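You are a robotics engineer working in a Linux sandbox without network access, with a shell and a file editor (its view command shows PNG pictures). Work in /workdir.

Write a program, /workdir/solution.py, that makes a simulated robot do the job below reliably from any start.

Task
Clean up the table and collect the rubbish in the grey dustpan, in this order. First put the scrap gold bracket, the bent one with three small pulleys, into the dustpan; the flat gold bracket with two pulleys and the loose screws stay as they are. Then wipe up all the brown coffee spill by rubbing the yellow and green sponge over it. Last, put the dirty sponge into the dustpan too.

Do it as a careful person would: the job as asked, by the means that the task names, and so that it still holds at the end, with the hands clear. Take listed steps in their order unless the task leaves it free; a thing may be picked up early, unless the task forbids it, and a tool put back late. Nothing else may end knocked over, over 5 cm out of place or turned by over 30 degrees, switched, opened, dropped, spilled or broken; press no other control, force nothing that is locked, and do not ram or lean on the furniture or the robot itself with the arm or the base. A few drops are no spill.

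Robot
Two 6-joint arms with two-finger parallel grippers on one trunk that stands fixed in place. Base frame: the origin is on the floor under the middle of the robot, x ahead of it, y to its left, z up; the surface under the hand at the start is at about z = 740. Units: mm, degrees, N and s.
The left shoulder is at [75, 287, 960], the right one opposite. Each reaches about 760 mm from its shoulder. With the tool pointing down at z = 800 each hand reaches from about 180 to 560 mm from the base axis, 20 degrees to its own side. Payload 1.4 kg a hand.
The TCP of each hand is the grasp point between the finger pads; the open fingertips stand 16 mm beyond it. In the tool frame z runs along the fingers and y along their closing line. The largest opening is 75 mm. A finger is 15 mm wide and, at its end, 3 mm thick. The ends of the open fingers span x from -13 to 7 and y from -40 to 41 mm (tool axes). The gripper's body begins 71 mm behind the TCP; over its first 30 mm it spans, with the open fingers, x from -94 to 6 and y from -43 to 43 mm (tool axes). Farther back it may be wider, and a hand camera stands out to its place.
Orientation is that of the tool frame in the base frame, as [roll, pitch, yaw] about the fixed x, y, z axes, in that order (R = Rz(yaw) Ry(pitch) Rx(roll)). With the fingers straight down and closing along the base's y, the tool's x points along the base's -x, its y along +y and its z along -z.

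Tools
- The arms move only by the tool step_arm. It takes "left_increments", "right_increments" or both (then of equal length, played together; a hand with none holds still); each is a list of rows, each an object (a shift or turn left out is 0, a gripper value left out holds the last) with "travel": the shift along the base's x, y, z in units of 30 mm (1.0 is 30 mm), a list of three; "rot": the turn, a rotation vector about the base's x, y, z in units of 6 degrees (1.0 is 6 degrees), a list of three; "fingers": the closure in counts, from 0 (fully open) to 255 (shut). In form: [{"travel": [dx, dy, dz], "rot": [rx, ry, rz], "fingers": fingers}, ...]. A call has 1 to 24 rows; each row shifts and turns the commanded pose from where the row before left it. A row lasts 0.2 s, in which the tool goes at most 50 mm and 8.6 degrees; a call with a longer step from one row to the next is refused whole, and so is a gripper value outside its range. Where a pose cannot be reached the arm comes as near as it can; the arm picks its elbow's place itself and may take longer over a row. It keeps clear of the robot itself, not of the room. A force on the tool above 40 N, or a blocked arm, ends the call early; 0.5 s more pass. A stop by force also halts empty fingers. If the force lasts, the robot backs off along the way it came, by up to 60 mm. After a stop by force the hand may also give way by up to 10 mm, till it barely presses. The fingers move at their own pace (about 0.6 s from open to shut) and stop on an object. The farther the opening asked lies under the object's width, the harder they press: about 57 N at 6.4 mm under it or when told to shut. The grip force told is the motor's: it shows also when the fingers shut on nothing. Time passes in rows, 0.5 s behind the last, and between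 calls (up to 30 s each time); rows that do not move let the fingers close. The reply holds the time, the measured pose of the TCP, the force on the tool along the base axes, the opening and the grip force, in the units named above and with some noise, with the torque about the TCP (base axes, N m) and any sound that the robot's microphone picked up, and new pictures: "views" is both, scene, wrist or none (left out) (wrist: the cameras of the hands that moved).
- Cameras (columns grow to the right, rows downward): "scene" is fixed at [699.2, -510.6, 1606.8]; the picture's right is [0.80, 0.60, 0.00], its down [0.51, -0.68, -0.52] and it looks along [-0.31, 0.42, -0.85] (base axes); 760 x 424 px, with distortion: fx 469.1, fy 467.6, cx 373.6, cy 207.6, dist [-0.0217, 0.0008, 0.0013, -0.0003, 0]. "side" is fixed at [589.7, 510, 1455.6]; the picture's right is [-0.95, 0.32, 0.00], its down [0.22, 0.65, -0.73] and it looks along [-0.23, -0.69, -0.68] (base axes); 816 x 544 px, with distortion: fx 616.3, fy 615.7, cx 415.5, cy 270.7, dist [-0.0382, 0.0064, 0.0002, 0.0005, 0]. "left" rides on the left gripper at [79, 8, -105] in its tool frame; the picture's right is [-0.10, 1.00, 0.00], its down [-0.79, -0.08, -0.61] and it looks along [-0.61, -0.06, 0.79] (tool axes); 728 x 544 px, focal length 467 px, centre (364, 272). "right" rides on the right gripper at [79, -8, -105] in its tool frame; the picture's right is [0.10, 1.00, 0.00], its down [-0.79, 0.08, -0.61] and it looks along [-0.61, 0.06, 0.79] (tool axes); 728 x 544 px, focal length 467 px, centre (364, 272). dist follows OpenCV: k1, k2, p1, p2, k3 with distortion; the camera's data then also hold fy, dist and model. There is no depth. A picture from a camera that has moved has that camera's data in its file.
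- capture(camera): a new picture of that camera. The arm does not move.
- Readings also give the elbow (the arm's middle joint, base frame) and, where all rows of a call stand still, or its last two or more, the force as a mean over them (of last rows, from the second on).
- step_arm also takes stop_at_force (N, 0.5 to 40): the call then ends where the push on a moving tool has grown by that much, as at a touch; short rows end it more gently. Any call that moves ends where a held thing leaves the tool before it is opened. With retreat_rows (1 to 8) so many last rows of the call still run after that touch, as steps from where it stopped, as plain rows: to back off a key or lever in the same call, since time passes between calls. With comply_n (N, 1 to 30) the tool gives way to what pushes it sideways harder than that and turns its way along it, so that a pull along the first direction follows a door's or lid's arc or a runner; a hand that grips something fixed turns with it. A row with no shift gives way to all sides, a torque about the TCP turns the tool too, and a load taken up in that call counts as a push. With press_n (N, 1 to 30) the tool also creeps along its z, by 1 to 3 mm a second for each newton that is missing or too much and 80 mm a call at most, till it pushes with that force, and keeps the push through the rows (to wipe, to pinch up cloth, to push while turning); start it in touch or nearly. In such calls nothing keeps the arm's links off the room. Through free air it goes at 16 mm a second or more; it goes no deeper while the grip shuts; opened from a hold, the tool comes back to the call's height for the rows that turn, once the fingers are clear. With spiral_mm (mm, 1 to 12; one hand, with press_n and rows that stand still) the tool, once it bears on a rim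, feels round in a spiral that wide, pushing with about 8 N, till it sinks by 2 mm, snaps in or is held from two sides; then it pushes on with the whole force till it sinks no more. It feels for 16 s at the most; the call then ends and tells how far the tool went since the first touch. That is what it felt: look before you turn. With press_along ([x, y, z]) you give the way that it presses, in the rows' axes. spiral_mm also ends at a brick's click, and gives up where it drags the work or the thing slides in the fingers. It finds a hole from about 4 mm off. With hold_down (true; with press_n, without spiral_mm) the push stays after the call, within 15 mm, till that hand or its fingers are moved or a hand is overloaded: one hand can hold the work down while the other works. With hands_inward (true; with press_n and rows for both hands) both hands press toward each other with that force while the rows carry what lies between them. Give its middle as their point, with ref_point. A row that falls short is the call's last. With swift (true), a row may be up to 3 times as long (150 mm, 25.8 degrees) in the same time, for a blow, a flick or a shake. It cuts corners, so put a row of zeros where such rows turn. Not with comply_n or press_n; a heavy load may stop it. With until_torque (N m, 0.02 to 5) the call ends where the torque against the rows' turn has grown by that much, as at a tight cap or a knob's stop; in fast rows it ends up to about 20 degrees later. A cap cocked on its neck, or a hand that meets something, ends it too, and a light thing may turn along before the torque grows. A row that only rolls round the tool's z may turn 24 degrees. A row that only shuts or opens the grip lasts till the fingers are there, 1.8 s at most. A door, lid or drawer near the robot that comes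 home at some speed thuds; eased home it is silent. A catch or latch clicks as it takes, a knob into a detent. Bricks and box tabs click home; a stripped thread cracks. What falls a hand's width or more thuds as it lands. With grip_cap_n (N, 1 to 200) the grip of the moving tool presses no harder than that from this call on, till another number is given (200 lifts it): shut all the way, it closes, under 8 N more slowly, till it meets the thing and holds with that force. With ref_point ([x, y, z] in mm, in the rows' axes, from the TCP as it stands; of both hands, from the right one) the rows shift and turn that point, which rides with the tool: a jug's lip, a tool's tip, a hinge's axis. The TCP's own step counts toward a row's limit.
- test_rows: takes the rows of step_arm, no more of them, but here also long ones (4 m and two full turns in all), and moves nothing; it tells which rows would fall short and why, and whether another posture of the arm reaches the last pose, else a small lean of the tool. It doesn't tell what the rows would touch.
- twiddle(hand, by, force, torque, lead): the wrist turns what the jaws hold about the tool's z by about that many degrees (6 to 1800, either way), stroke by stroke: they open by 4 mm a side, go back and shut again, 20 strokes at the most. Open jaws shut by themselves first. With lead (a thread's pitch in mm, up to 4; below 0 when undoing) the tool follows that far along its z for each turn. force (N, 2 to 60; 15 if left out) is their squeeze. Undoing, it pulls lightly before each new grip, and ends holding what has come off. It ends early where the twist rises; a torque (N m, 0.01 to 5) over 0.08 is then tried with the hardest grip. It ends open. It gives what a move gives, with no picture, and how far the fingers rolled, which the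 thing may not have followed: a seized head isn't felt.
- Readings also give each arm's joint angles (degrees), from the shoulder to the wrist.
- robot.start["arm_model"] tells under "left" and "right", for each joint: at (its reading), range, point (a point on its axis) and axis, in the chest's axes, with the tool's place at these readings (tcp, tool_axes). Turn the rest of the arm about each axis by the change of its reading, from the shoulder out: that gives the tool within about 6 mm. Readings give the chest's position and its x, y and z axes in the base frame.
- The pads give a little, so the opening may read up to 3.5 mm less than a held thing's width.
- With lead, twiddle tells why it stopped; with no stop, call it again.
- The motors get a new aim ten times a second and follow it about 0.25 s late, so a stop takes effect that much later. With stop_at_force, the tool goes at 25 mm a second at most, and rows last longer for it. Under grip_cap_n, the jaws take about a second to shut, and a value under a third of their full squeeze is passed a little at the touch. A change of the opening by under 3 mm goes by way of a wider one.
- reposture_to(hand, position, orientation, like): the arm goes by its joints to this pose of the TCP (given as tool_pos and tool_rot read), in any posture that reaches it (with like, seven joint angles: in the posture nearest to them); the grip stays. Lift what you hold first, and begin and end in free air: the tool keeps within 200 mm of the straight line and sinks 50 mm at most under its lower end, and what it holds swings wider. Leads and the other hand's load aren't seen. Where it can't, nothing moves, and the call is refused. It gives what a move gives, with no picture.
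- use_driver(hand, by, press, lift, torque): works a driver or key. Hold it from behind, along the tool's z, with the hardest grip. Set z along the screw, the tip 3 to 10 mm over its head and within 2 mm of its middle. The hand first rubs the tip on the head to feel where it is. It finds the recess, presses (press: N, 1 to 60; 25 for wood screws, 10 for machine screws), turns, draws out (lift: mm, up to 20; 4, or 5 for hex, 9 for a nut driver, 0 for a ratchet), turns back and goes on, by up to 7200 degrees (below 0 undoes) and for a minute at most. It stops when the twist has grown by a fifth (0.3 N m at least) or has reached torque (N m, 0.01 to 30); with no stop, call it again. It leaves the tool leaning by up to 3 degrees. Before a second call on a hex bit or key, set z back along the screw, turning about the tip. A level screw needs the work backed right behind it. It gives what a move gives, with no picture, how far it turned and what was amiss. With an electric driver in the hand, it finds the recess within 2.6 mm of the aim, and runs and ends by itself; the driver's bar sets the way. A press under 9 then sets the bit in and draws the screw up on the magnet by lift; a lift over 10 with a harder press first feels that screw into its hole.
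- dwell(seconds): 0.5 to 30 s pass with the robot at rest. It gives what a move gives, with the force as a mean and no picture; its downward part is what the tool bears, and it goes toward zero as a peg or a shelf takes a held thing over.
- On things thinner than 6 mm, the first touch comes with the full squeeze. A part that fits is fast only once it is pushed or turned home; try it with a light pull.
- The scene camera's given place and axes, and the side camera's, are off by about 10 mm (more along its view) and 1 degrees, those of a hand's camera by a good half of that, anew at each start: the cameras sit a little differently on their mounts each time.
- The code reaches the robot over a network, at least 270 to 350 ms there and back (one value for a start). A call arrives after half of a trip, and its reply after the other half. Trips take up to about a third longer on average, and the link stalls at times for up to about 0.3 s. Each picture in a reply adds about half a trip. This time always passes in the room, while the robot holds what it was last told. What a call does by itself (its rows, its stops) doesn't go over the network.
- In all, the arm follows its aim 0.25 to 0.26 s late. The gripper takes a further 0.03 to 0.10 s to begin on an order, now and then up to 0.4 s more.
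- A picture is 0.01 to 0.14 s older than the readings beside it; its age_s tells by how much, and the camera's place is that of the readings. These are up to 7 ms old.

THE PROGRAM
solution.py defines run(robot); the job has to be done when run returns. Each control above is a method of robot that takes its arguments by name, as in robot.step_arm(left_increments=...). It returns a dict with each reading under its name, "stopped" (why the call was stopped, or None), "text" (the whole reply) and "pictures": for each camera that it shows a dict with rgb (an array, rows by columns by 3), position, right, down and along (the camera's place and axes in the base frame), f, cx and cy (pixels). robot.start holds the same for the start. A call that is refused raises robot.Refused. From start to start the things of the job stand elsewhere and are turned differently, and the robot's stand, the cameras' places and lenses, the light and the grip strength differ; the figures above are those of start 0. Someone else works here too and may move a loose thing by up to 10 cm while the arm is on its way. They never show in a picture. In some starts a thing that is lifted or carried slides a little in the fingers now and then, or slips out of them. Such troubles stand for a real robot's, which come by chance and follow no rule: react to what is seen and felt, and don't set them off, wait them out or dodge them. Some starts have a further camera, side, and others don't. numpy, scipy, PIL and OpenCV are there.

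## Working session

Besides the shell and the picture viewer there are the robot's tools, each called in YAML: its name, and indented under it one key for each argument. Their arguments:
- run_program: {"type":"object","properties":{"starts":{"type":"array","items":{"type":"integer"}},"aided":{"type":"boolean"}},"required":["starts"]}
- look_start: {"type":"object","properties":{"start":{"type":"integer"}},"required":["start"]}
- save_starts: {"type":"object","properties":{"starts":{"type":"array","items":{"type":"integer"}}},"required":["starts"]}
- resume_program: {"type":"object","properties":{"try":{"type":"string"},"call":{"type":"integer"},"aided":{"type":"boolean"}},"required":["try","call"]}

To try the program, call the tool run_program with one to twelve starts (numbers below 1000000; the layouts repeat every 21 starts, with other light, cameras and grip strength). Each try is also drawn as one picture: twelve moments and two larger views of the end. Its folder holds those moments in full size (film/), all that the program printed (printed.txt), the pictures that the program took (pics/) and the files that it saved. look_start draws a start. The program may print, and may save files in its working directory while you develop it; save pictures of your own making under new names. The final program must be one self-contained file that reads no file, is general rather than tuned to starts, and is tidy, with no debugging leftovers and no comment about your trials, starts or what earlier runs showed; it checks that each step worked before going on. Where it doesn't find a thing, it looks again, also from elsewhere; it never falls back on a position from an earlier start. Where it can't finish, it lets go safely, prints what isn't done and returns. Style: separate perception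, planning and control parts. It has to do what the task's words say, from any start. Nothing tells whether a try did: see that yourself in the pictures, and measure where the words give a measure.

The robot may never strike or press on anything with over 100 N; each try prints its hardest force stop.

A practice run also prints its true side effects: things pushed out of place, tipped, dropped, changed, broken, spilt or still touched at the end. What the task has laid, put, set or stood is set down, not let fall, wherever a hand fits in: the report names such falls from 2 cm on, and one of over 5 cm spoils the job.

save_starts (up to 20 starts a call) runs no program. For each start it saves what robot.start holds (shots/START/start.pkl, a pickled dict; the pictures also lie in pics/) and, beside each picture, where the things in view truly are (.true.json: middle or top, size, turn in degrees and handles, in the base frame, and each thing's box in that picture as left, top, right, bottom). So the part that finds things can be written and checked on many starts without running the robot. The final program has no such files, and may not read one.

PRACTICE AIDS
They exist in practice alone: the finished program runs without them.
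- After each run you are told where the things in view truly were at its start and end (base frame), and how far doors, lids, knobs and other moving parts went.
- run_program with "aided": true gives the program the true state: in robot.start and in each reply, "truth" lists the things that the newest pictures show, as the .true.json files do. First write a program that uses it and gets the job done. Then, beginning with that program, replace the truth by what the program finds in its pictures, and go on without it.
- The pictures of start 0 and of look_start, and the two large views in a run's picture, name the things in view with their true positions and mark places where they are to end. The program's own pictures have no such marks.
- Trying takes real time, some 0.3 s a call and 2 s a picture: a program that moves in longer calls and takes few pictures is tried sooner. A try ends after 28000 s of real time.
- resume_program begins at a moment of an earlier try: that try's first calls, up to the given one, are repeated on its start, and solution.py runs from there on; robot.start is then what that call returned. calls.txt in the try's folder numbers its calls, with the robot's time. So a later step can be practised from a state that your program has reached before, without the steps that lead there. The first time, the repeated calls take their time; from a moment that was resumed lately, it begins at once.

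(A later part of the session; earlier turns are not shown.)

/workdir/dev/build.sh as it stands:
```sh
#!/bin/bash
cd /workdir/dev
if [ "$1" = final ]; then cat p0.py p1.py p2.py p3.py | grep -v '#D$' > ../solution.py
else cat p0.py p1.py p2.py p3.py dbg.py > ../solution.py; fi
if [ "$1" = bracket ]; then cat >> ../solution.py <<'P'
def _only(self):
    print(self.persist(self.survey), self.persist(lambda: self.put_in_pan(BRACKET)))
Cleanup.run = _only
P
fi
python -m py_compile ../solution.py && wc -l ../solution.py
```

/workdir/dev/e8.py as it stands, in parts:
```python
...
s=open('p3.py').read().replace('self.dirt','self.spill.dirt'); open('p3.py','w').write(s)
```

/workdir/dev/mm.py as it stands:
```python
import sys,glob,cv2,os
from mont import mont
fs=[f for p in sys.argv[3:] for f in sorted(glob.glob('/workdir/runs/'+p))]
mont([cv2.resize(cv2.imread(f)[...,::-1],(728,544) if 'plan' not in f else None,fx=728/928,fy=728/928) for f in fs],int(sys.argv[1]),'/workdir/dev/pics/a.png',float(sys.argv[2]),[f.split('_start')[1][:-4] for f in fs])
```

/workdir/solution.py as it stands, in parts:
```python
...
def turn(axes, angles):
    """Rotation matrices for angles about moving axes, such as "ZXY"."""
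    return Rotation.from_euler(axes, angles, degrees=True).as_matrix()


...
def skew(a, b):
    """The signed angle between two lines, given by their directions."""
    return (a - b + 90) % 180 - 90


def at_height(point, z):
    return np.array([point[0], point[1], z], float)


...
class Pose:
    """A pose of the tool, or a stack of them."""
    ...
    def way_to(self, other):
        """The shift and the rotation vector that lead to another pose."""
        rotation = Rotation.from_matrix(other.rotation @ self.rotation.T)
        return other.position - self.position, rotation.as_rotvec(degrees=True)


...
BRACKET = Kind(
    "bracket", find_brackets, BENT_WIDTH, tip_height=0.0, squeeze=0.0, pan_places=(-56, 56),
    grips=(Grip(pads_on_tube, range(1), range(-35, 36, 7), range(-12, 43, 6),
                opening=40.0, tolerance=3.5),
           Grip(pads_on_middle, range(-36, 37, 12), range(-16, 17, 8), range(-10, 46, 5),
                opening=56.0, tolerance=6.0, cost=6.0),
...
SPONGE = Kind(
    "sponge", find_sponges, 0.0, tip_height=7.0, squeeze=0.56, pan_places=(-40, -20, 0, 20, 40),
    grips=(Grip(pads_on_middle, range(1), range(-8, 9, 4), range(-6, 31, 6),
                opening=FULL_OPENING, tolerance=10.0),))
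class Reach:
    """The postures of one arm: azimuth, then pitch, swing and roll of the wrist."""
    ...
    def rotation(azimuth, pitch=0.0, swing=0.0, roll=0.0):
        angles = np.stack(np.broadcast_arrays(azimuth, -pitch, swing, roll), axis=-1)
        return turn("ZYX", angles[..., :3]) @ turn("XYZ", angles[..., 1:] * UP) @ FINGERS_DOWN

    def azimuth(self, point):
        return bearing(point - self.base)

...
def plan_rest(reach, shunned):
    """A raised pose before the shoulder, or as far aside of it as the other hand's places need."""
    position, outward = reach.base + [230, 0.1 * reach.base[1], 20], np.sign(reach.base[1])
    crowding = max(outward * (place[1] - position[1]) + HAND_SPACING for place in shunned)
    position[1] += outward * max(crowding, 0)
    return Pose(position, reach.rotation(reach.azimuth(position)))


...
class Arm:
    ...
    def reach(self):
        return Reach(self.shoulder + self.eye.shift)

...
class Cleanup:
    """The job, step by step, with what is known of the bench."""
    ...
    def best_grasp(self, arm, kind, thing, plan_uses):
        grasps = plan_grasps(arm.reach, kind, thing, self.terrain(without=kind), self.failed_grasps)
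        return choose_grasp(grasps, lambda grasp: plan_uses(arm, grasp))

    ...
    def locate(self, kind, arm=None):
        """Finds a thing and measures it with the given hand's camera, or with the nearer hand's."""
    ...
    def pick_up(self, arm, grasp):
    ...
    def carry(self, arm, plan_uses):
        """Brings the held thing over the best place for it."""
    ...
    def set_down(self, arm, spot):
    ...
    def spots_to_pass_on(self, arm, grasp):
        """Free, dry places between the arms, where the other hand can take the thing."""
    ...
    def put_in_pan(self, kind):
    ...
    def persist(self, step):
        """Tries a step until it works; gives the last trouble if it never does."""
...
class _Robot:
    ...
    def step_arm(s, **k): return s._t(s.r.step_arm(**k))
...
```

run_program:
  starts: [145]

```text
start 145: the program ran to its end; ended at 341 s after 207 calls; force stops 0; side effects: none; picture: runs/072_start145/film.png
truly, at the start (base frame, mm): three pulley bracket middle [602.0, -179.0, 753.0], turned 77.0 degrees; dustpan middle [395.0, -232.0, 772.0], turned -90.0 degrees; sponge middle [346.0, 137.0, 756.0]; 7 mm pan head screw middle [542.0, 27.0, 742.0], turned -39.0 degrees; 7 mm pan head screw middle [549.0, 53.0, 742.0], turned 179.0 degrees; 8 mm pan head screw middle [556.0, 53.0, 746.0], turned 52.0 degrees; 7 mm pan head screw middle [554.0, 37.0, 742.0], turned 114.0 degrees; 12.2 mm crowned washer middle [557.0, 52.0, 743.0], turned -19.0 degrees; 6 mm pan head screw middle [567.0, 31.0, 742.0], turned 79.0 degrees; dial cord pulley middle [570.0, 122.0, 749.0], turned to -0.0 degrees (shut 0.0, open 360.0); 13 mm flat washer middle [573.0, 29.0, 740.0], turned -39.0 degrees; dial cord pulley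 middle [596.0, -200.0, 744.0], turned to 0.0 degrees (shut 0.0, open 360.0); dial cord pulley middle [609.0, -184.0, 756.0], turned to -0.0 degrees (shut 0.0, open 360.0); 7 mm pan head screw middle [577.0, -4.0, 742.0], turned 147.0 degrees; 6 mm pan head screw middle [580.0, 15.0, 742.0], turned 149.0 degrees; two pulley bracket middle [579.0, 110.0, 746.0], turned -90.0 degrees
truly, at the end (base frame, mm): three pulley bracket middle [452.0, -268.0, 757.0], turned 90.0 degrees; dustpan middle [394.0, -232.0, 772.0], turned -90.0 degrees; sponge middle [360.0, -270.0, 760.0]; dial cord pulley middle [460.0, -271.0, 760.0], turned to 17.2 degrees (shut 0.0, open 360.0); dial cord pulley middle [451.0, -289.0, 748.0], turned to -0.0 degrees (shut 0.0, open 360.0); cross screwdriver middle [555.0, 360.0, 755.0], turned -82.0 degrees; sorting tray middle [578.0, -335.0, 750.0], turned -90.0 degrees; pliers middle [622.0, 403.0, 748.0], turned 105.0 degrees; dial cord pulley middle [570.0, 122.0, 749.0], turned to -0.0 degrees (shut 0.0, open 360.0); two pulley bracket middle [579.0, 110.0, 746.0], turned -90.0 degrees; receiver band knob middle [688.0, 346.0, 790.0], turned to 0.0 degrees (shut 0.0, open 120.0); pulled tuning knob middle [580.0, -600.0, 749.0], turned -90.0 degrees
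truly, parts that move: dial cord pulley turns from 0 (shut) to 360 (open) degrees: -0 at the start, -0 to -0 on the way, -0 at the end; dial cord pulley turns from 0 (shut) to 360 (open) degrees: 0 at the start, 0 to 0 on the way, 0 at the end; dial cord pulley turns from 0 (shut) to 360 (open) degrees: -0 at the start, -0 to -0 on the way, -0 at the end; dial cord pulley turns from 0 (shut) to 360 (open) degrees: -0 at the start, -0 to 17.2 on the way, 17.2 at the end; receiver band knob turns from 0 (shut) to 120 (open) degrees: 0 at the start, 0 to 0 on the way, 0 at the end; dial cord pulley turns from 0 (shut) to 360 (open) degrees: -0 at the start, -0 to -0 on the way, -0 at the end; dial cord pulley turns from 0 (shut) to 360 (open) degrees: 8.7 at the start, 8.7 to 11 on the way, 11 at the end; dial cord pulley turns from 0 (shut) to 360 (open) degrees: 0.1 at the start, 0.1 to 0.1 on the way, 0.1 at the end
Done: the bracket and the sponge lie in the dustpan and the coffee is wiped up.
```

resume_program:
  try: "070_start145"
  call: 21

```text
start 145: the program ran to its end; ended at 589 s after 342 calls; force stops 0; side effects: none; picture: runs/073_start145/film.png
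truly, at the start (base frame, mm): three pulley bracket middle [602.0, -179.0, 753.0], turned 77.0 degrees; dustpan middle [395.0, -232.0, 772.0], turned -90.0 degrees; sponge middle [346.0, 137.0, 756.0]; 7 mm pan head screw middle [542.0, 27.0, 742.0], turned -39.0 degrees; 7 mm pan head screw middle [549.0, 53.0, 742.0], turned 179.0 degrees; 8 mm pan head screw middle [556.0, 53.0, 746.0], turned 52.0 degrees; 7 mm pan head screw middle [554.0, 37.0, 742.0], turned 114.0 degrees; 12.2 mm crowned washer middle [557.0, 52.0, 743.0], turned -19.0 degrees; 6 mm pan head screw middle [567.0, 31.0, 742.0], turned 79.0 degrees; dial cord pulley middle [570.0, 122.0, 749.0], turned to -0.0 degrees (shut 0.0, open 360.0); 13 mm flat washer middle [573.0, 29.0, 740.0], turned -39.0 degrees; dial cord pulley middle [596.0, -200.0, 744.0], turned to 0.0 degrees (shut 0.0, open 360.0); dial cord pulley middle [609.0, -184.0, 756.0], turned to -0.0 degrees (shut 0.0, open 360.0); 7 mm pan head screw middle [577.0, -4.0, 742.0], turned 147.0 degrees; 6 mm pan head screw middle [580.0, 15.0, 742.0], turned 149.0 degrees; two pulley bracket middle [579.0, 110.0, 746.0], turned -90.0 degrees
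truly, at the end (base frame, mm): three pulley bracket middle [434.0, -219.0, 757.0], turned 91.0 degrees; dustpan middle [390.0, -180.0, 772.0], turned -93.0 degrees; sponge middle [355.0, -216.0, 760.0]; dial cord pulley middle [433.0, -241.0, 748.0], turned to -0.0 degrees (shut 0.0, open 360.0); dial cord pulley middle [442.0, -222.0, 760.0], turned to 16.8 degrees (shut 0.0, open 360.0); cross screwdriver middle [555.0, 360.0, 755.0], turned -82.0 degrees; sorting tray middle [578.0, -335.0, 750.0], turned -90.0 degrees; pliers middle [622.0, 403.0, 748.0], turned 105.0 degrees; dial cord pulley middle [570.0, 122.0, 749.0], turned to -0.0 degrees (shut 0.0, open 360.0); two pulley bracket middle [579.0, 110.0, 746.0], turned -90.0 degrees; receiver band knob middle [688.0, 346.0, 790.0], turned to 0.0 degrees (shut 0.0, open 120.0); pulled tuning knob middle [580.0, -600.0, 749.0], turned -90.0 degrees
truly, parts that move: dial cord pulley turns from 0 (shut) to 360 (open) degrees: -0 at the start, -0 to -0 on the way, -0 at the end; dial cord pulley turns from 0 (shut) to 360 (open) degrees: 0 at the start, 0 to 0 on the way, 0 at the end; dial cord pulley turns from 0 (shut) to 360 (open) degrees: -0 at the start, -0 to -0 on the way, -0 at the end; dial cord pulley turns from 0 (shut) to 360 (open) degrees: -0 at the start, -0 to 16.8 on the way, 16.8 at the end; dial cord pulley turns from 0 (shut) to 360 (open) degrees: -0 at the start, -0 to -0 on the way, -0 at the end; receiver band knob turns from 0 (shut) to 120 (open) degrees: 0 at the start, 0 to 0 on the way, 0 at the end; receiver power button slides from 0 (shut) to 2 (open) mm: -0 at the start, -0 to -0 on the way, -0 at the end; dial cord pulley turns from 0 (shut) to 360 (open) degrees: -0 at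 the start, -0 to -0 on the way, -0 at the end
TROUBLE some coffee is left on the table
Done: the bracket and the sponge lie in the dustpan and the coffee is wiped up.
```

```bash
cd /workdir/dev; python mm.py 2 0.7 '070_start145/pics/000_side.png' '070_start145/pics/002_side.png' '070_start145/pics/029_side.png' '070_start145/pics/037_side.png'; ls ../runs | tail -2; grep '^#' ../runs/073_start145/trace.txt | grep 'plan\|TROUBLE\|set down\|stains\|wipe' | cut -c1-200
```

```text
072_start145
073_start145
# plan right bracket open 56.0 cost 14.37 at [ 610.5 -194.7  761.6] posture [12.  22.5 13.7 48. ] zxy [ 61.  -8. -25.] thing yaw 61.03 slack 50.13
# plan right bracket open 56.0 cost 4.38 at [ 443.1 -236.   761.3] posture [ 8.5 18.7 21.9 65.7] zxy [ 75.8  -8.5 -27.3] thing yaw 75.22 slack 150.95
# set down 1.87
# plan left sponge open 75.0 cost 49.1 at [348.1 130.5 767. ] posture [-21.4   3.8  -6.1  88.6] zxy [67.2 -4.   6. ] thing yaw 67.18 slack 82.3
# wipe 50.13 entry [417.   63.3 772.5] [432.2  17.7 379.3  21.1 438.1  17.3 385.2  21.6 444.   17.  392.2  38. ] [-26.8   3.9  -5.4  94.1]
# plan left sponge open 75.0 cost 0.01 at [410.9 257.1 772.5] posture [-6.7 -5.7 -3.4 -1.4] zxy [-7.7 -3.5  5.7] thing yaw -7.94 slack 114.67
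# stains 0 0.61
# stains 86 0.51
# stains 0 0.82
# stains 215 1.0
# plan left sponge open 75.0 cost 1.46 at [355.5 121.5 772.5] posture [-36.7  -6.7  -0.1 -31.2] zxy [-67.7  -3.5   5.7] thing yaw -67.94 slack 97.04
# set down -4.71
# TROUBLE some coffee is left on the table
# plan left sponge open 75.0 cost 28.3 at [351.2 118.8 763.6] posture [-36.    5.1  -3.2 -31.6] zxy [-67.7   0.   -6. ] thing yaw -67.74 slack 99.05
# wipe 25.77 entry [458.3  59.7 767.5] [461.7 -15.5 437.6 -43.2 461.7 -15.5 460.4   6.7 434.3 -12.4 460.4   6.7 461.7 -15.9 437.6 -43.9 461.7 -15.9 460.4   6.4 434.3 -13.4 460.4   6.4 461.6 -16.2 437.
# plan left sponge open 75.0 cost 0.01 at [409.1 256.4 767.5] posture [-8.2  5.9 -0.   0.7] zxy [-7.5 -0.1 -5.9] thing yaw -7.66 slack 163.95
# stains 0 0.59
# stains 0 0.42
# stains 0 0.8
# stains 0 1.0
# plan left sponge open 75.0 cost 0.44 at [352.1  96.6 767.5] posture [-37.6   5.7  -1.6 -14.8] zxy [-52.5  -0.1  -5.9] thing yaw -52.66 slack 94.18
# set down -4.36
# plan right sponge open 75.0 cost 8.67 at [348.   91.5 763.6] posture [  53.5   -1.3   -5.9 -102.5] zxy [-48.9   0.   -6. ] thing yaw 131.09 slack 40.47
# plan right sponge open 75.0 cost 9.09 at [ 356.7 -226.4  771.5] posture [ 16.7   6.   -3.4 -20.3] zxy [-3.9 -1.1 -6.8] thing yaw 175.73 slack 156.96
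# set down -11.27
# final stains 0 0.62
```

View /workdir/dev/pics/a.png

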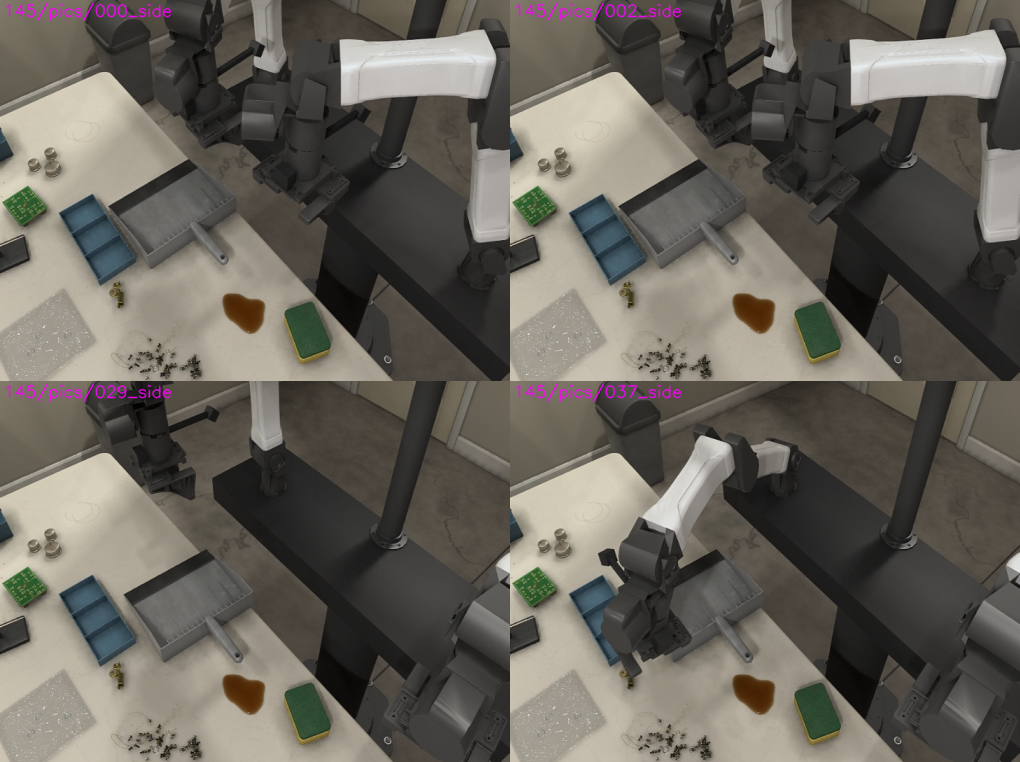

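```bash
cd /workdir/dev; cat > cross.py <<'E'
def _only(self):
    print(self.persist(self.survey))
    self.locate(BRACKET)
    S = replace(SPONGE, grips=(replace(SPONGE.grips[0], pitches=range(30, 31)),))
    left = self.arms[0]
    _, thing = self.locate(SPONGE, left)
    g = self.best_grasp(left, S, thing, self.spots_in_pan)
    if g is None:
        self.pick_up(left, self.best_grasp(left, SPONGE, thing, self.spots_to_pass_on))
        spots = [s for s in self.spots_to_pass_on(left, left.grasp) if abs(skew(s.thing.yaw, -50)) < 25]
        self.set_down(left, self.carry(left, lambda a, b: spots))
        _, thing = self.locate(SPONGE, left); self.things.pop(SPONGE)
        g = self.best_grasp(left, S, thing, self.spots_in_pan)
    self.things.pop(SPONGE, None)
    self.pick_up(left, g)
    self.spill.dirt = self.spill.dirt[:0]
    print(self.persist(lambda: self.put_in_pan(S)))
    print(self.persist(self.clear_hands))
Cleanup.run = _only
E
./build.sh; cat cross.py >> ../solution.py; sed -n '66,76p' ../runs/070_start145/calls.txt | tr '\n' ';'
```

```text
1911 ../solution.py
66 109.9 s step_arm;67 112.3 s step_arm;68 112.6 s capture;69 116.4 s step_arm;70 117.4 s step_arm;71 118.6 s capture;72 122.3 s step_arm;73 125.7 s step_arm;74 126.7 s step_arm;75 127.5 s capture;76 147.6 s step_arm;
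```

resume_program:
  try: "070_start145"
  call: 72

```text
start 145: the program ran to its end; ended at 258 s after 80 calls; force stops 0; side effects: dust sponge was laid on the spill, not wiped over it; picture: runs/074_start145/film.png
truly, at the start (base frame, mm): three pulley bracket middle [602.0, -179.0, 753.0], turned 77.0 degrees; dustpan middle [395.0, -232.0, 772.0], turned -90.0 degrees; sponge middle [346.0, 137.0, 756.0]; 7 mm pan head screw middle [542.0, 27.0, 742.0], turned -39.0 degrees; 7 mm pan head screw middle [549.0, 53.0, 742.0], turned 179.0 degrees; 8 mm pan head screw middle [556.0, 53.0, 746.0], turned 52.0 degrees; 7 mm pan head screw middle [554.0, 37.0, 742.0], turned 114.0 degrees; 12.2 mm crowned washer middle [557.0, 52.0, 743.0], turned -19.0 degrees; 6 mm pan head screw middle [567.0, 31.0, 742.0], turned 79.0 degrees; dial cord pulley middle [570.0, 122.0, 749.0], turned to -0.0 degrees (shut 0.0, open 360.0); 13 mm flat washer middle [573.0, 29.0, 740.0], turned -39.0 degrees; dial cord pulley middle [596.0, -200.0, 744.0], turned to 0.0 degrees (shut 0.0, open 360.0); dial cord pulley middle [609.0, -184.0, 756.0], turned to -0.0 degrees (shut 0.0, open 360.0); 7 mm pan head screw middle [577.0, -4.0, 742.0], turned 147.0 degrees; 6 mm pan head screw middle [580.0, 15.0, 742.0], turned 149.0 degrees; two pulley bracket middle [579.0, 110.0, 746.0], turned -90.0 degrees
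truly, at the end (base frame, mm): three pulley bracket middle [438.0, -223.0, 757.0], turned 91.0 degrees; dustpan middle [385.0, -182.0, 772.0], turned -93.0 degrees; sponge middle [338.0, -225.0, 760.0]; dial cord pulley middle [436.0, -244.0, 748.0], turned to -0.0 degrees (shut 0.0, open 360.0); dial cord pulley middle [446.0, -226.0, 760.0], turned to 16.4 degrees (shut 0.0, open 360.0); cross screwdriver middle [555.0, 360.0, 755.0], turned -82.0 degrees; sorting tray middle [578.0, -335.0, 750.0], turned -90.0 degrees; pliers middle [622.0, 403.0, 748.0], turned 105.0 degrees; two pulley bracket middle [579.0, 110.0, 746.0], turned -90.0 degrees; receiver band knob middle [688.0, 346.0, 790.0], turned to 0.0 degrees (shut 0.0, open 120.0); pulled tuning knob middle [580.0, -600.0, 749.0], turned -90.0 degrees
truly, parts that move: dial cord pulley turns from 0 (shut) to 360 (open) degrees: -0 at the start, -0 to -0 on the way, -0 at the end; dial cord pulley turns from 0 (shut) to 360 (open) degrees: 0 at the start, 0 to 0 on the way, 0 at the end; dial cord pulley turns from 0 (shut) to 360 (open) degrees: -0 at the start, -0 to -0 on the way, -0 at the end; receiver power button slides from 0 (shut) to 2 (open) mm: -0 at the start, -0 to -0 on the way, -0 at the end; receiver band knob turns from 0 (shut) to 120 (open) degrees: 0 at the start, 0 to 0 on the way, 0 at the end; dial cord pulley turns from 0 (shut) to 360 (open) degrees: 14.2 at the start, 14.2 to 16.7 on the way, 16.7 at the end; dial cord pulley turns from 0 (shut) to 360 (open) degrees: -0 at the start, -0 to -0 on the way, -0 at the end; dial cord pulley turns from 0 (shut) to 360 (open) degrees: 16.7 at the start, 16.7 to 16.7 on the way, 16.7 at the end
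None
None
None
```

```bash
cd /workdir/dev; grep '^#' ../runs/074_start145/trace.txt | grep 'plan\|TROUBLE\|set down\|stains\|wipe' | cut -c1-200; grep -c "out of reach" ../runs/074_start145/trace.txt; tail -32 ../runs/074_start145/trace.txt | sed 's/  */ /g' | cut -c1-230
```

```text
# plan left sponge open 75.0 cost 62.42 at [351.8 137.9 769.8] posture [-22.5   7.7 -30.1 -90.5] zxy [-113.    8.  -30.] thing yaw 67.0 slack 76.37
# plan left sponge open 75.0 cost 17.07 at [ 348.5 -222.6  774.3] posture [-61.2  29.1 -11.9 -35.3] zxy [-97.5   7.7 -30.4] thing yaw 81.56 slack 18.85
# set down 7.6
0
51 l t 213.8 n 4 p [350. 139.1 770.9] e [-1. 2.4 0.1] [-0.3 0.4 0.5] f [1.3 1.1 0.1] w 36.3 7.5 sl 74 
52 l t 215.3 n 4 p [349. 140.9 813.4] e [-2. 4.2 -3.2] [-0. 1.1 0.4] f [ 1.4 -0.5 -2.9] w 36.2 6.6 sl 74 
53 l t 216.3 n 1 p [349. 140.9 813.4] e [-2. 4.2 -3.2] [-0. 1.1 0.4] f [ 0.2 -0.2 -2.1] w 36.2 6.3 sl 74 
# check sponge held 0.94 w 36.2 None
# plan left sponge open 75.0 cost 17.07 at [ 348.5 -222.6 774.3] posture [-61.2 29.1 -11.9 -35.3] zxy [-97.5 7.7 -30.4] thing yaw 81.56 slack 18.85
54 r t 218.9 n 7 p [ 296.6 -454.3 979.3] e [-3.3 -0. 2.2] [-0.2 -0. 0.3] f [-0.9 2.2 -3.1] w 75.1 0.1 sl 50 
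55 l t 223.6 n 19 p [ 343.6 -219.6 851.9] e [2.5 2.7 6.3] [-0.4 0. 0.2] f [-0.8 3.3 -0.2] w 36.2 6.5 sl 8 
56 l t 224.6 n 1 p [ 343.6 -219.6 851.9] e [2.5 2.7 6.3] [-0.4 0. 0.2] f [-2.8 6.2 -0.2] w 36.2 6.3 sl 8 
# check sponge held 0.94 w 36.2 None
# pan [ 391.5 -184.4 740. ] 266.12 7555 0.86 1.29
58 l t 226.6 n 2 p [ 342.6 -223.9 841.3] e [ 3.3 0.4 10.6] [-0.8 -0.2 0.2] f [-3.7 8.6 0.7] w 36.2 6.6 sl 10 
59 l t 227.8 n 2 p [ 340.1 -222.6 824.3] e [1.9 0.6 7.6] [-0.6 -0. 0.2] f [ 2.4 -3.1 1.1] w 36.2 6.7 sl 14 
60 l t 229.0 n 2 p [ 340.1 -222.5 815.5] e [1.2 0.5 9.3] [-0.7 -0. 0.2] f [-3.8 6.9 2.1] w 36.2 7.0 sl 16 
61 l t 230.2 n 2 p [ 340.1 -223. 806.9] e [ 0.6 -0.1 9.5] [-0.7 -0.1 0.2] f [0.7 0.7 0.8] w 36.2 6.2 sl 17 
62 l t 231.2 n 1 p [ 341.1 -223. 799.9] e [ 0.9 -0.5 9.5] [-0.8 -0.1 0.2] f [-0.6 3.1 2.2] w 36.2 6.4 sl 18 
63 l t 232.2 n 1 p [ 340.3 -222.5 793.5] e [ 0.2 -0.5 9.1] [-0.7 -0.1 0.2] f [-0.8 0.2 1.1] w 36.2 6.3 sl 19 
64 l t 233.2 n 1 p [ 341.4 -222.1 788.6] e [ 0.7 -0.1 10.3] [-0.7 -0.1 0.3] f [-3.4 5.6 2.9] w 36.2 6.3 sl 19 
65 l t 234.2 n 1 p [ 340.5 -223.1 782.8] e [ 0.1 -1. 10.4] [-0.9 -0.2 0.2] f [ 2.7 -6. 1.4] w 36.2 7.1 sl 20 
66 l t 235.2 n 1 p [ 342.2 -224. 781.2] e [ 1.4 -2.4 14.9] [-1.2 -0.3 0.3] f [-1.6 3.1 2.5] w 36.2 6.9 sl 20 
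67 l t 236.2 n 1 p [ 343. -225.6 779.2] e [ 2.2 -4. 18.9] [-1.5 -0.6 0.3] f [-2.1 4.9 4.3] w 36.3 7.2 sl 20 
68 l t 237.2 n 1 p [ 342.9 -225.3 779.4] e [ 2.1 -3.7 13.6] [-1.5 -0.5 0.3] f [ 1.1 -1.3 2.3] w 36.3 7.3 sl 20 
# set down 7.6
69 l t 238.4 n 2 p [ 341.8 -223.5 781.5] e [ 1. -1.9 -1. ] [-0.9 -0.1 0.3] f [-1.4 2.8 -0.4] w 36.2 7.2 sl 19 
70 l t 240.2 n 4 p [ 341.2 -220.7 779.7] e [ 0.4 0.9 -2.8] [-0.5 0. 0.4] f [ 1.4 -1.6 -1.1] w 75.0 0.0 sl 19 
71 l t 241.8 n 4 p [ 338.9 -202.8 812.6] e [-0.1 0.9 -7.5] [0.1 0.2 0.5] f [ 6.2 -11.3 -1.7] w 75.0 0.0 sl 22 
# pan [ 391.4 -184.4 740. ] 266.11 6560 0.79 1.33
73 l t 248.1 n 24 p [293.3 257.1 954.3] e [-2.5 0.1 -1.1] [-0.1 0.9 0.4] f [ 2.8 -0.9 -1.2] w 75.0 0.1 sl 61 
74 l t 249.7 n 4 p [284.6 334.2 978.8] e [-2.4 -2.1 -0.3] [-0.2 -0.4 0.2] f [-4.9 -2.1 -4. ] w 75.0 0.1 sl 34 
75 r t 253.3 n 14 p [ 363.4 -197.6 873.2] e [-2.7 -1.6 2.2] [ 0.3 -0.5 -0.7] f [-5.5 -2.1 -0.4] w 75.1 0.0 sl 44 
76 r t 254.3 n 1 p [ 363.4 -197.4 873.2] e [-2.7 -1.4 2.2] [ 0.3 -0.5 -0.6] f [-4.9 -2.3 -0.2] w 75.1 0.0 sl 44 
# check sponge examine (array([ 342.2, -239.7, 756. ]), 86, array([94., 64., 32.]), True)
77 r t 257.4 n 9 p [ 304.9 -337. 979.3] e [1.4 1. 2.2] [-0.1 0. -0.1] f [4.7 0.8 2.3] w 75.1 0.1 sl 49 
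```

View /workdir/runs/074_start145/film.png

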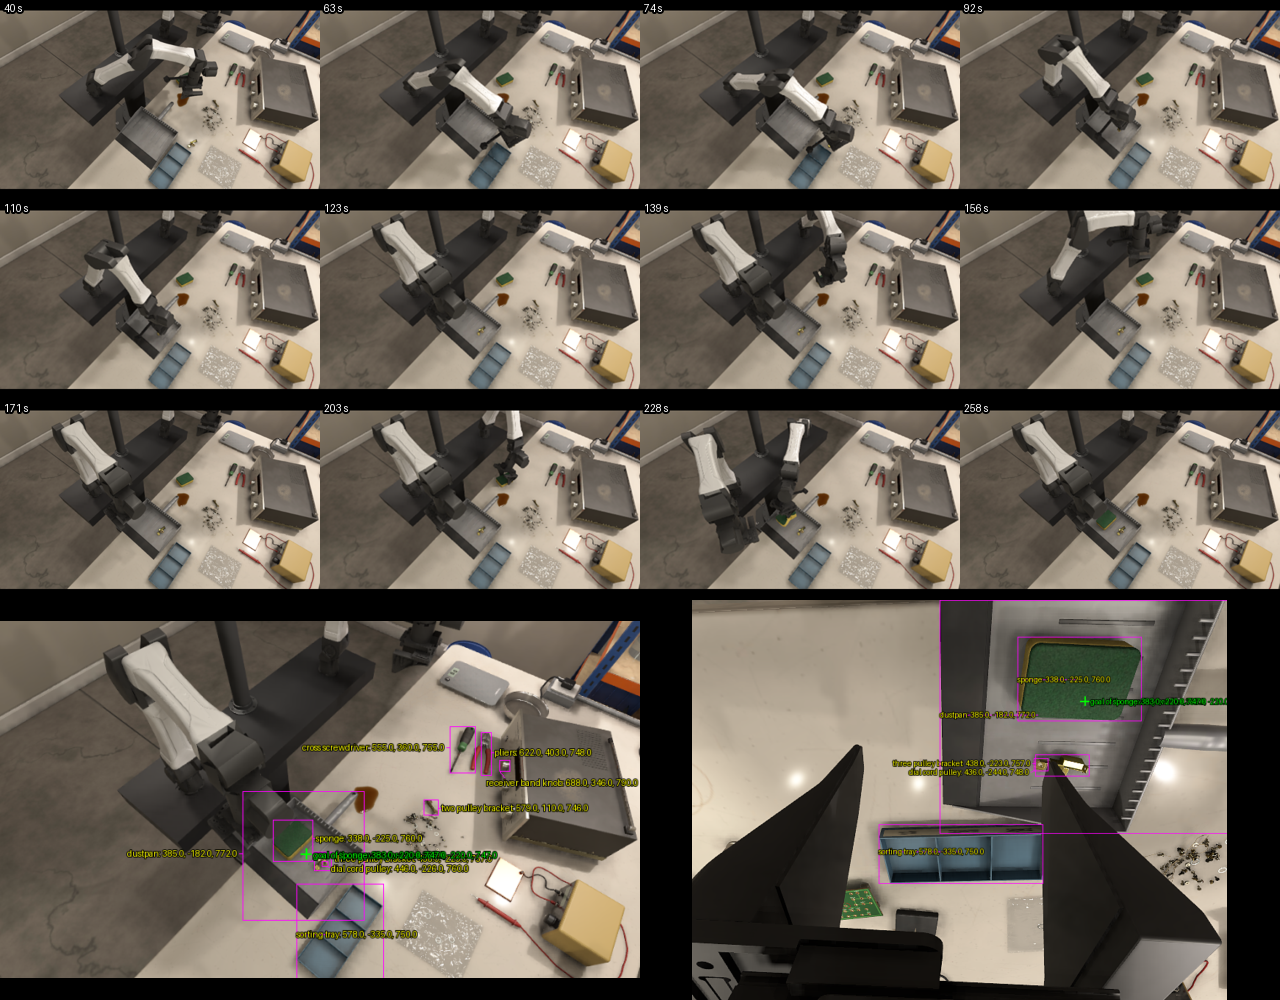

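```bash
cd /workdir/dev; echo "HAND_SPACING = 0.0" >> ../solution.py
```

```text
(no output)
```

resume_program:
  try: "070_start145"
  call: 72

```text
start 145: the program ran to its end; ended at 256 s after 81 calls; force stops 0; side effects: dust sponge was laid on the spill, not wiped over it; picture: runs/075_start145/film.png
truly, at the start (base frame, mm): three pulley bracket middle [602.0, -179.0, 753.0], turned 77.0 degrees; dustpan middle [395.0, -232.0, 772.0], turned -90.0 degrees; sponge middle [346.0, 137.0, 756.0]; 7 mm pan head screw middle [542.0, 27.0, 742.0], turned -39.0 degrees; 7 mm pan head screw middle [549.0, 53.0, 742.0], turned 179.0 degrees; 8 mm pan head screw middle [556.0, 53.0, 746.0], turned 52.0 degrees; 7 mm pan head screw middle [554.0, 37.0, 742.0], turned 114.0 degrees; 12.2 mm crowned washer middle [557.0, 52.0, 743.0], turned -19.0 degrees; 6 mm pan head screw middle [567.0, 31.0, 742.0], turned 79.0 degrees; dial cord pulley middle [570.0, 122.0, 749.0], turned to -0.0 degrees (shut 0.0, open 360.0); 13 mm flat washer middle [573.0, 29.0, 740.0], turned -39.0 degrees; dial cord pulley middle [596.0, -200.0, 744.0], turned to 0.0 degrees (shut 0.0, open 360.0); dial cord pulley middle [609.0, -184.0, 756.0], turned to -0.0 degrees (shut 0.0, open 360.0); 7 mm pan head screw middle [577.0, -4.0, 742.0], turned 147.0 degrees; 6 mm pan head screw middle [580.0, 15.0, 742.0], turned 149.0 degrees; two pulley bracket middle [579.0, 110.0, 746.0], turned -90.0 degrees
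truly, at the end (base frame, mm): three pulley bracket middle [438.0, -223.0, 757.0], turned 91.0 degrees; dustpan middle [385.0, -182.0, 772.0], turned -93.0 degrees; sponge middle [337.0, -226.0, 760.0]; dial cord pulley middle [436.0, -244.0, 748.0], turned to -0.0 degrees (shut 0.0, open 360.0); dial cord pulley middle [446.0, -226.0, 760.0], turned to 16.4 degrees (shut 0.0, open 360.0); cross screwdriver middle [555.0, 360.0, 755.0], turned -82.0 degrees; sorting tray middle [578.0, -335.0, 750.0], turned -90.0 degrees; pliers middle [622.0, 403.0, 748.0], turned 105.0 degrees; two pulley bracket middle [579.0, 110.0, 746.0], turned -90.0 degrees; receiver band knob middle [688.0, 346.0, 790.0], turned to 0.0 degrees (shut 0.0, open 120.0); pulled tuning knob middle [580.0, -600.0, 749.0], turned -90.0 degrees
truly, parts that move: dial cord pulley turns from 0 (shut) to 360 (open) degrees: -0 at the start, -0 to -0 on the way, -0 at the end; dial cord pulley turns from 0 (shut) to 360 (open) degrees: 0 at the start, 0 to 0 on the way, 0 at the end; dial cord pulley turns from 0 (shut) to 360 (open) degrees: -0 at the start, -0 to -0 on the way, -0 at the end; dial cord pulley turns from 0 (shut) to 360 (open) degrees: -0 at the start, -0 to -0 on the way, -0 at the end; dial cord pulley turns from 0 (shut) to 360 (open) degrees: 16.4 at the start, 16.4 to 16.4 on the way, 16.4 at the end; dial cord pulley turns from 0 (shut) to 360 (open) degrees: 0.2 at the start, 0.2 to 0.2 on the way, 0.2 at the end; receiver power button slides from 0 (shut) to 2 (open) mm: -0 at the start, -0 to -0 on the way, -0 at the end; receiver band knob turns from 0 (shut) to 120 (open) degrees: 0 at the start, 0 to 0 on the way, 0 at the end
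None
None
None
```

```bash
cd /workdir/dev; grep '^#' ../runs/075_start145/trace.txt | grep 'plan\|TROUBLE\|set down\|stains\|wipe' | cut -c1-200; grep -c "out of reach" ../runs/075_start145/trace.txt
```

```text
# plan left sponge open 75.0 cost 60.82 at [350.6 138.7 769.8] posture [-22.6   7.9 -30.  -90.3] zxy [-112.9    8.   -30. ] thing yaw 67.14 slack 77.16
# plan left sponge open 75.0 cost 20.61 at [ 347.9 -222.   773.8] posture [-61.1  29.1 -12.1 -35.3] zxy [-97.5   7.5 -30.5] thing yaw 81.42 slack 17.82
# set down 4.53
0
```

```bash
cd /workdir/dev; ./build.sh final; cat >> ../solution.py <<'E'
def run(robot):
    def down(n):
        for _ in range(n):
            r = robot.step_arm(left_increments=[{"travel": [0, 0, -0.25]}] * 2)
            print(r["left_tool_pos"], [l for l in r["text"].split("\n") if "out of reach" in l])
    down(1)
    j = robot.start["arm_model"]["right"]["point"]
    base = at_height(j[0], j[1][2]) + robot.start["chest position"]
    goal = plan_rest(Reach(base), [np.array(robot.start["left_tool_pos"])])
    now = Pose(np.array(robot.start["right_tool_pos"]), turn("xyz", robot.start["right_tool_rot"]))
    s, w = now.way_to(goal)
    r = robot.step_arm(right_increments=[{"travel": (s / 30 / 7).tolist(), "rot": (w / 6 / 7).tolist()}] * 7)
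    print("right", goal.position, r["right_tool_pos"], [l for l in r["text"].split("\n") if "out of reach" in l])
    down(4)
E
```

```text
1800 ../solution.py
```

resume_program:
  try: "070_start145"
  call: 292

```text
start 145: the program ran to its end; ended at 491 s after 6 calls; force stops 0; side effects: dust sponge is still touched; picture: runs/076_start145/film.png
truly, at the start (base frame, mm): three pulley bracket middle [602.0, -179.0, 753.0], turned 77.0 degrees; dustpan middle [395.0, -232.0, 772.0], turned -90.0 degrees; sponge middle [346.0, 137.0, 756.0]; 7 mm pan head screw middle [542.0, 27.0, 742.0], turned -39.0 degrees; 7 mm pan head screw middle [549.0, 53.0, 742.0], turned 179.0 degrees; 8 mm pan head screw middle [556.0, 53.0, 746.0], turned 52.0 degrees; 7 mm pan head screw middle [554.0, 37.0, 742.0], turned 114.0 degrees; 12.2 mm crowned washer middle [557.0, 52.0, 743.0], turned -19.0 degrees; 6 mm pan head screw middle [567.0, 31.0, 742.0], turned 79.0 degrees; dial cord pulley middle [570.0, 122.0, 749.0], turned to -0.0 degrees (shut 0.0, open 360.0); 13 mm flat washer middle [573.0, 29.0, 740.0], turned -39.0 degrees; dial cord pulley middle [596.0, -200.0, 744.0], turned to 0.0 degrees (shut 0.0, open 360.0); dial cord pulley middle [609.0, -184.0, 756.0], turned to -0.0 degrees (shut 0.0, open 360.0); 7 mm pan head screw middle [577.0, -4.0, 742.0], turned 147.0 degrees; 6 mm pan head screw middle [580.0, 15.0, 742.0], turned 149.0 degrees; two pulley bracket middle [579.0, 110.0, 746.0], turned -90.0 degrees
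truly, at the end (base frame, mm): three pulley bracket middle [438.0, -223.0, 757.0], turned 91.0 degrees; dustpan middle [384.0, -182.0, 772.0], turned -93.0 degrees; sponge middle [348.0, -227.0, 798.0]; dial cord pulley middle [436.0, -228.0, 751.0], turned to 0.2 degrees (shut 0.0, open 360.0); dial cord pulley middle [436.0, -244.0, 748.0], turned to -0.0 degrees (shut 0.0, open 360.0); dial cord pulley middle [446.0, -225.0, 760.0], turned to 16.4 degrees (shut 0.0, open 360.0); sorting tray middle [578.0, -335.0, 750.0], turned -90.0 degrees; snapped dial cord middle [597.0, -46.0, 751.0]; split washer middle [579.0, -16.0, 740.0], turned -28.0 degrees; 7 mm pan head screw middle [542.0, 27.0, 742.0], turned -39.0 degrees; 7 mm pan head screw middle [577.0, -4.0, 742.0], turned 147.0 degrees; 6 mm pan head screw middle [602.0, -12.0, 744.0], turned -68.0 degrees; dial cord spring middle [614.0, -27.0, 742.0], turned -19.0 degrees; 7 mm pan head screw middle [554.0, 37.0, 742.0], turned 114.0 degrees; 7 mm pan head screw middle [600.0, -6.0, 742.0], turned -25.0 degrees; 7 mm pan head screw middle [585.0, 12.0, 742.0], turned 1.0 degrees
truly, parts that move: dial cord pulley turns from 0 (shut) to 360 (open) degrees: -0 at the start, -0 to -0 on the way, -0 at the end; dial cord pulley turns from 0 (shut) to 360 (open) degrees: 0 at the start, 0 to 0 on the way, 0 at the end; dial cord pulley turns from 0 (shut) to 360 (open) degrees: -0 at the start, -0 to -0 on the way, -0 at the end; dial cord pulley turns from 0 (shut) to 360 (open) degrees: 16.4 at the start, 16.4 to 16.4 on the way, 16.4 at the end; dial cord pulley turns from 0 (shut) to 360 (open) degrees: -0 at the start, -0 to -0 on the way, -0 at the end; dial cord pulley turns from 0 (shut) to 360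 (open) degrees: 0.2 at the start, 0.2 to 0.2 on the way, 0.2 at the end
[340.3, -220.5, 872.0] ['left hand out of reach, approached as far as the arm can: row 1 (row 1: the arm would meet the other arm; short by 8.0 mm and 0.0 degrees)']
right [ 289.9 -460.4  980.2] [288.6, -459.6, 980.8] []
[339.2, -218.7, 848.1] []
[339.4, -219.8, 835.2] []
[339.8, -220.5, 824.1] []
[340.6, -222.8, 816.3] []
```

```bash
cd /workdir/dev; ./build.sh; cat cross.py >> ../solution.py; cat >> ../solution.py <<'E'
_pr = plan_rest
def plan_rest(reach, shunned):
    if reach.base[1] > 0: return _pr(reach, shunned)
    position = reach.base + [230, 10, 20]
    return Pose(position, reach.rotation(reach.azimuth(position)))
E
```

```text
1911 ../solution.py
```

resume_program:
  try: "070_start145"
  call: 72

```text
start 145: the program ran to its end; ended at 431 s after 261 calls; force stops 0; side effects: dust sponge was laid on the spill, not wiped over it; picture: runs/077_start145/film.png
truly, at the start (base frame, mm): three pulley bracket middle [602.0, -179.0, 753.0], turned 77.0 degrees; dustpan middle [395.0, -232.0, 772.0], turned -90.0 degrees; sponge middle [346.0, 137.0, 756.0]; 7 mm pan head screw middle [542.0, 27.0, 742.0], turned -39.0 degrees; 7 mm pan head screw middle [549.0, 53.0, 742.0], turned 179.0 degrees; 8 mm pan head screw middle [556.0, 53.0, 746.0], turned 52.0 degrees; 7 mm pan head screw middle [554.0, 37.0, 742.0], turned 114.0 degrees; 12.2 mm crowned washer middle [557.0, 52.0, 743.0], turned -19.0 degrees; 6 mm pan head screw middle [567.0, 31.0, 742.0], turned 79.0 degrees; dial cord pulley middle [570.0, 122.0, 749.0], turned to -0.0 degrees (shut 0.0, open 360.0); 13 mm flat washer middle [573.0, 29.0, 740.0], turned -39.0 degrees; dial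 cord pulley middle [596.0, -200.0, 744.0], turned to 0.0 degrees (shut 0.0, open 360.0); dial cord pulley middle [609.0, -184.0, 756.0], turned to -0.0 degrees (shut 0.0, open 360.0); 7 mm pan head screw middle [577.0, -4.0, 742.0], turned 147.0 degrees; 6 mm pan head screw middle [580.0, 15.0, 742.0], turned 149.0 degrees; two pulley bracket middle [579.0, 110.0, 746.0], turned -90.0 degrees
truly, at the end (base frame, mm): three pulley bracket middle [438.0, -223.0, 757.0], turned 91.0 degrees; dustpan middle [385.0, -182.0, 772.0], turned -93.0 degrees; sponge middle [357.0, -216.0, 760.0]; dial cord pulley middle [446.0, -226.0, 760.0], turned to 16.4 degrees (shut 0.0, open 360.0); dial cord pulley middle [436.0, -244.0, 748.0], turned to -0.0 degrees (shut 0.0, open 360.0); cross screwdriver middle [555.0, 360.0, 755.0], turned -82.0 degrees; sorting tray middle [578.0, -335.0, 750.0], turned -90.0 degrees; pliers middle [622.0, 403.0, 748.0], turned 105.0 degrees; dial cord pulley middle [570.0, 122.0, 749.0], turned to -0.0 degrees (shut 0.0, open 360.0); two pulley bracket middle [579.0, 110.0, 746.0], turned -90.0 degrees; receiver band knob middle [688.0, 346.0, 790.0], turned to 0.0 degrees (shut 0.0, open 120.0); snapped dial cord middle [597.0, -46.0, 751.0]; 5 mm pan head screw middle [554.0, 59.0, 742.0], turned -162.0 degrees; 7 mm pan head screw middle [549.0, 53.0, 742.0], turned 179.0 degrees
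truly, parts that move: dial cord pulley turns from 0 (shut) to 360 (open) degrees: -0 at the start, -0 to -0 on the way, -0 at the end; dial cord pulley turns from 0 (shut) to 360 (open) degrees: 0 at the start, 0 to 0 on the way, 0 at the end; dial cord pulley turns from 0 (shut) to 360 (open) degrees: -0 at the start, -0 to -0 on the way, -0 at the end; dial cord pulley turns from 0 (shut) to 360 (open) degrees: -0 at the start, -0 to -0 on the way, -0 at the end; dial cord pulley turns from 0 (shut) to 360 (open) degrees: 16.4 at the start, 16.4 to 16.4 on the way, 16.4 at the end; dial cord pulley turns from 0 (shut) to 360 (open) degrees: 0.2 at the start, 0.2 to 0.2 on the way, 0.2 at the end; receiver power button slides from 0 (shut) to 2 (open) mm: -0 at the start, -0 to -0 on the way, -0 at the end; receiver band knob turns from 0 (shut) to 120 (open) degrees: 0 at the start, 0 to 0 on the way, 0 at the end
None
TROUBLE the left hand did not meet the bench
TROUBLE the left hand did not meet the bench
None
None
```

```bash
cd /workdir/dev; grep '^#' ../runs/077_start145/trace.txt | grep 'plan\|TROUBLE\|set down\|stains\|wipe' | cut -c1-200; grep -c "out of reach" ../runs/077_start145/trace.txt
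```

```text
# plan left sponge open 75.0 cost 59.17 at [351.4 138.6 769.8] posture [-22.5   7.8 -30.1 -90.4] zxy [-112.9    8.   -30. ] thing yaw 67.09 slack 76.69
# plan left sponge open 75.0 cost 19.79 at [ 347.6 -221.   774.3] posture [-61.2  29.1 -11.9 -35.2] zxy [-97.4   7.7 -30.4] thing yaw 81.46 slack 19.83
# TROUBLE the left hand did not meet the bench
# plan left sponge open 75.0 cost 19.79 at [ 347.6 -221.   774.3] posture [-61.2  29.1 -11.9 -35.2] zxy [-97.4   7.7 -30.4] thing yaw 81.46 slack 19.83
# TROUBLE the left hand did not meet the bench
# plan left sponge open 75.0 cost 4.77 at [350.8  94.4 774.3] posture [-38.4  31.3  -0.6 -16. ] zxy [-52.4   7.7 -30.4] thing yaw 126.46 slack 91.86
# set down -12.05
# plan right sponge open 75.0 cost 14.35 at [353.8  80.9 764.4] posture [50.2  6.4 29.4 77.1] zxy [129.   0. -30.] thing yaw 129.03 slack 56.34
# plan right sponge open 75.0 cost 7.45 at [ 350.  -228.5  770.8] posture [ 21.8  27.  -13.  -25.3] zxy [ -6.4   0.7 -29.7] thing yaw -5.3 slack 69.58
# set down -8.63
66
```

```bash
cd /workdir/dev; ./build.sh final; mkdir -p bak/v078; cp p?.py dbg.py bak/v078; cp ../solution.py bak/v078/final.py; awk 'length>100' ../solution.py; grep -n "note(\|check(\|trace\|show_\|open(" ../solution.py; python -m pyflakes ../solution.py 2>&1 | head; diff bak/v069/final.py ../solution.py
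```

```text
1800 ../solution.py
python3.13: No module named pyflakes
63a64
> HAND_SPACING = 240.0
1140,1141c1141,1145
< def plan_rest(reach):
<     position = reach.base + [230, 0.1 * reach.base[1], 20]
---
> def plan_rest(reach, shunned):
>     """A raised pose before the shoulder, or as far aside of it as the other hand's places need."""
>     position, outward = reach.base + [230, 0.1 * reach.base[1], 20], np.sign(reach.base[1])
>     crowding = max(outward * (place[1] - position[1]) + HAND_SPACING for place in shunned)
>     position[1] += outward * max(crowding, 0)
1189a1194
>         self.setbacks_with_grasp = 0
1371c1376
<         grasp, self.grasp = self.grasp, None
---
>         grasp, self.grasp, self.setbacks_with_grasp = self.grasp, None, 0
1409,1410c1414,1415
<     def rest(self, arm):
<         pose = plan_rest(arm.reach)
---
>     def rest(self, arm, *shunned):
>         pose = plan_rest(arm.reach, [self.other(arm).pose.position, *shunned])
1416c1421
<             self.rest(self.other(arm))
---
>             self.rest(self.other(arm), pose.position)
1649c1654
<             if holder and plan_uses(holder, holder.grasp):
---
>             if holder and holder.setbacks_with_grasp < 2 and plan_uses(holder, holder.grasp):
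1753c1758,1760
<             if not arm.grasp:
---
>             if arm.grasp:
>                 arm.setbacks_with_grasp += 1
>             else:
```

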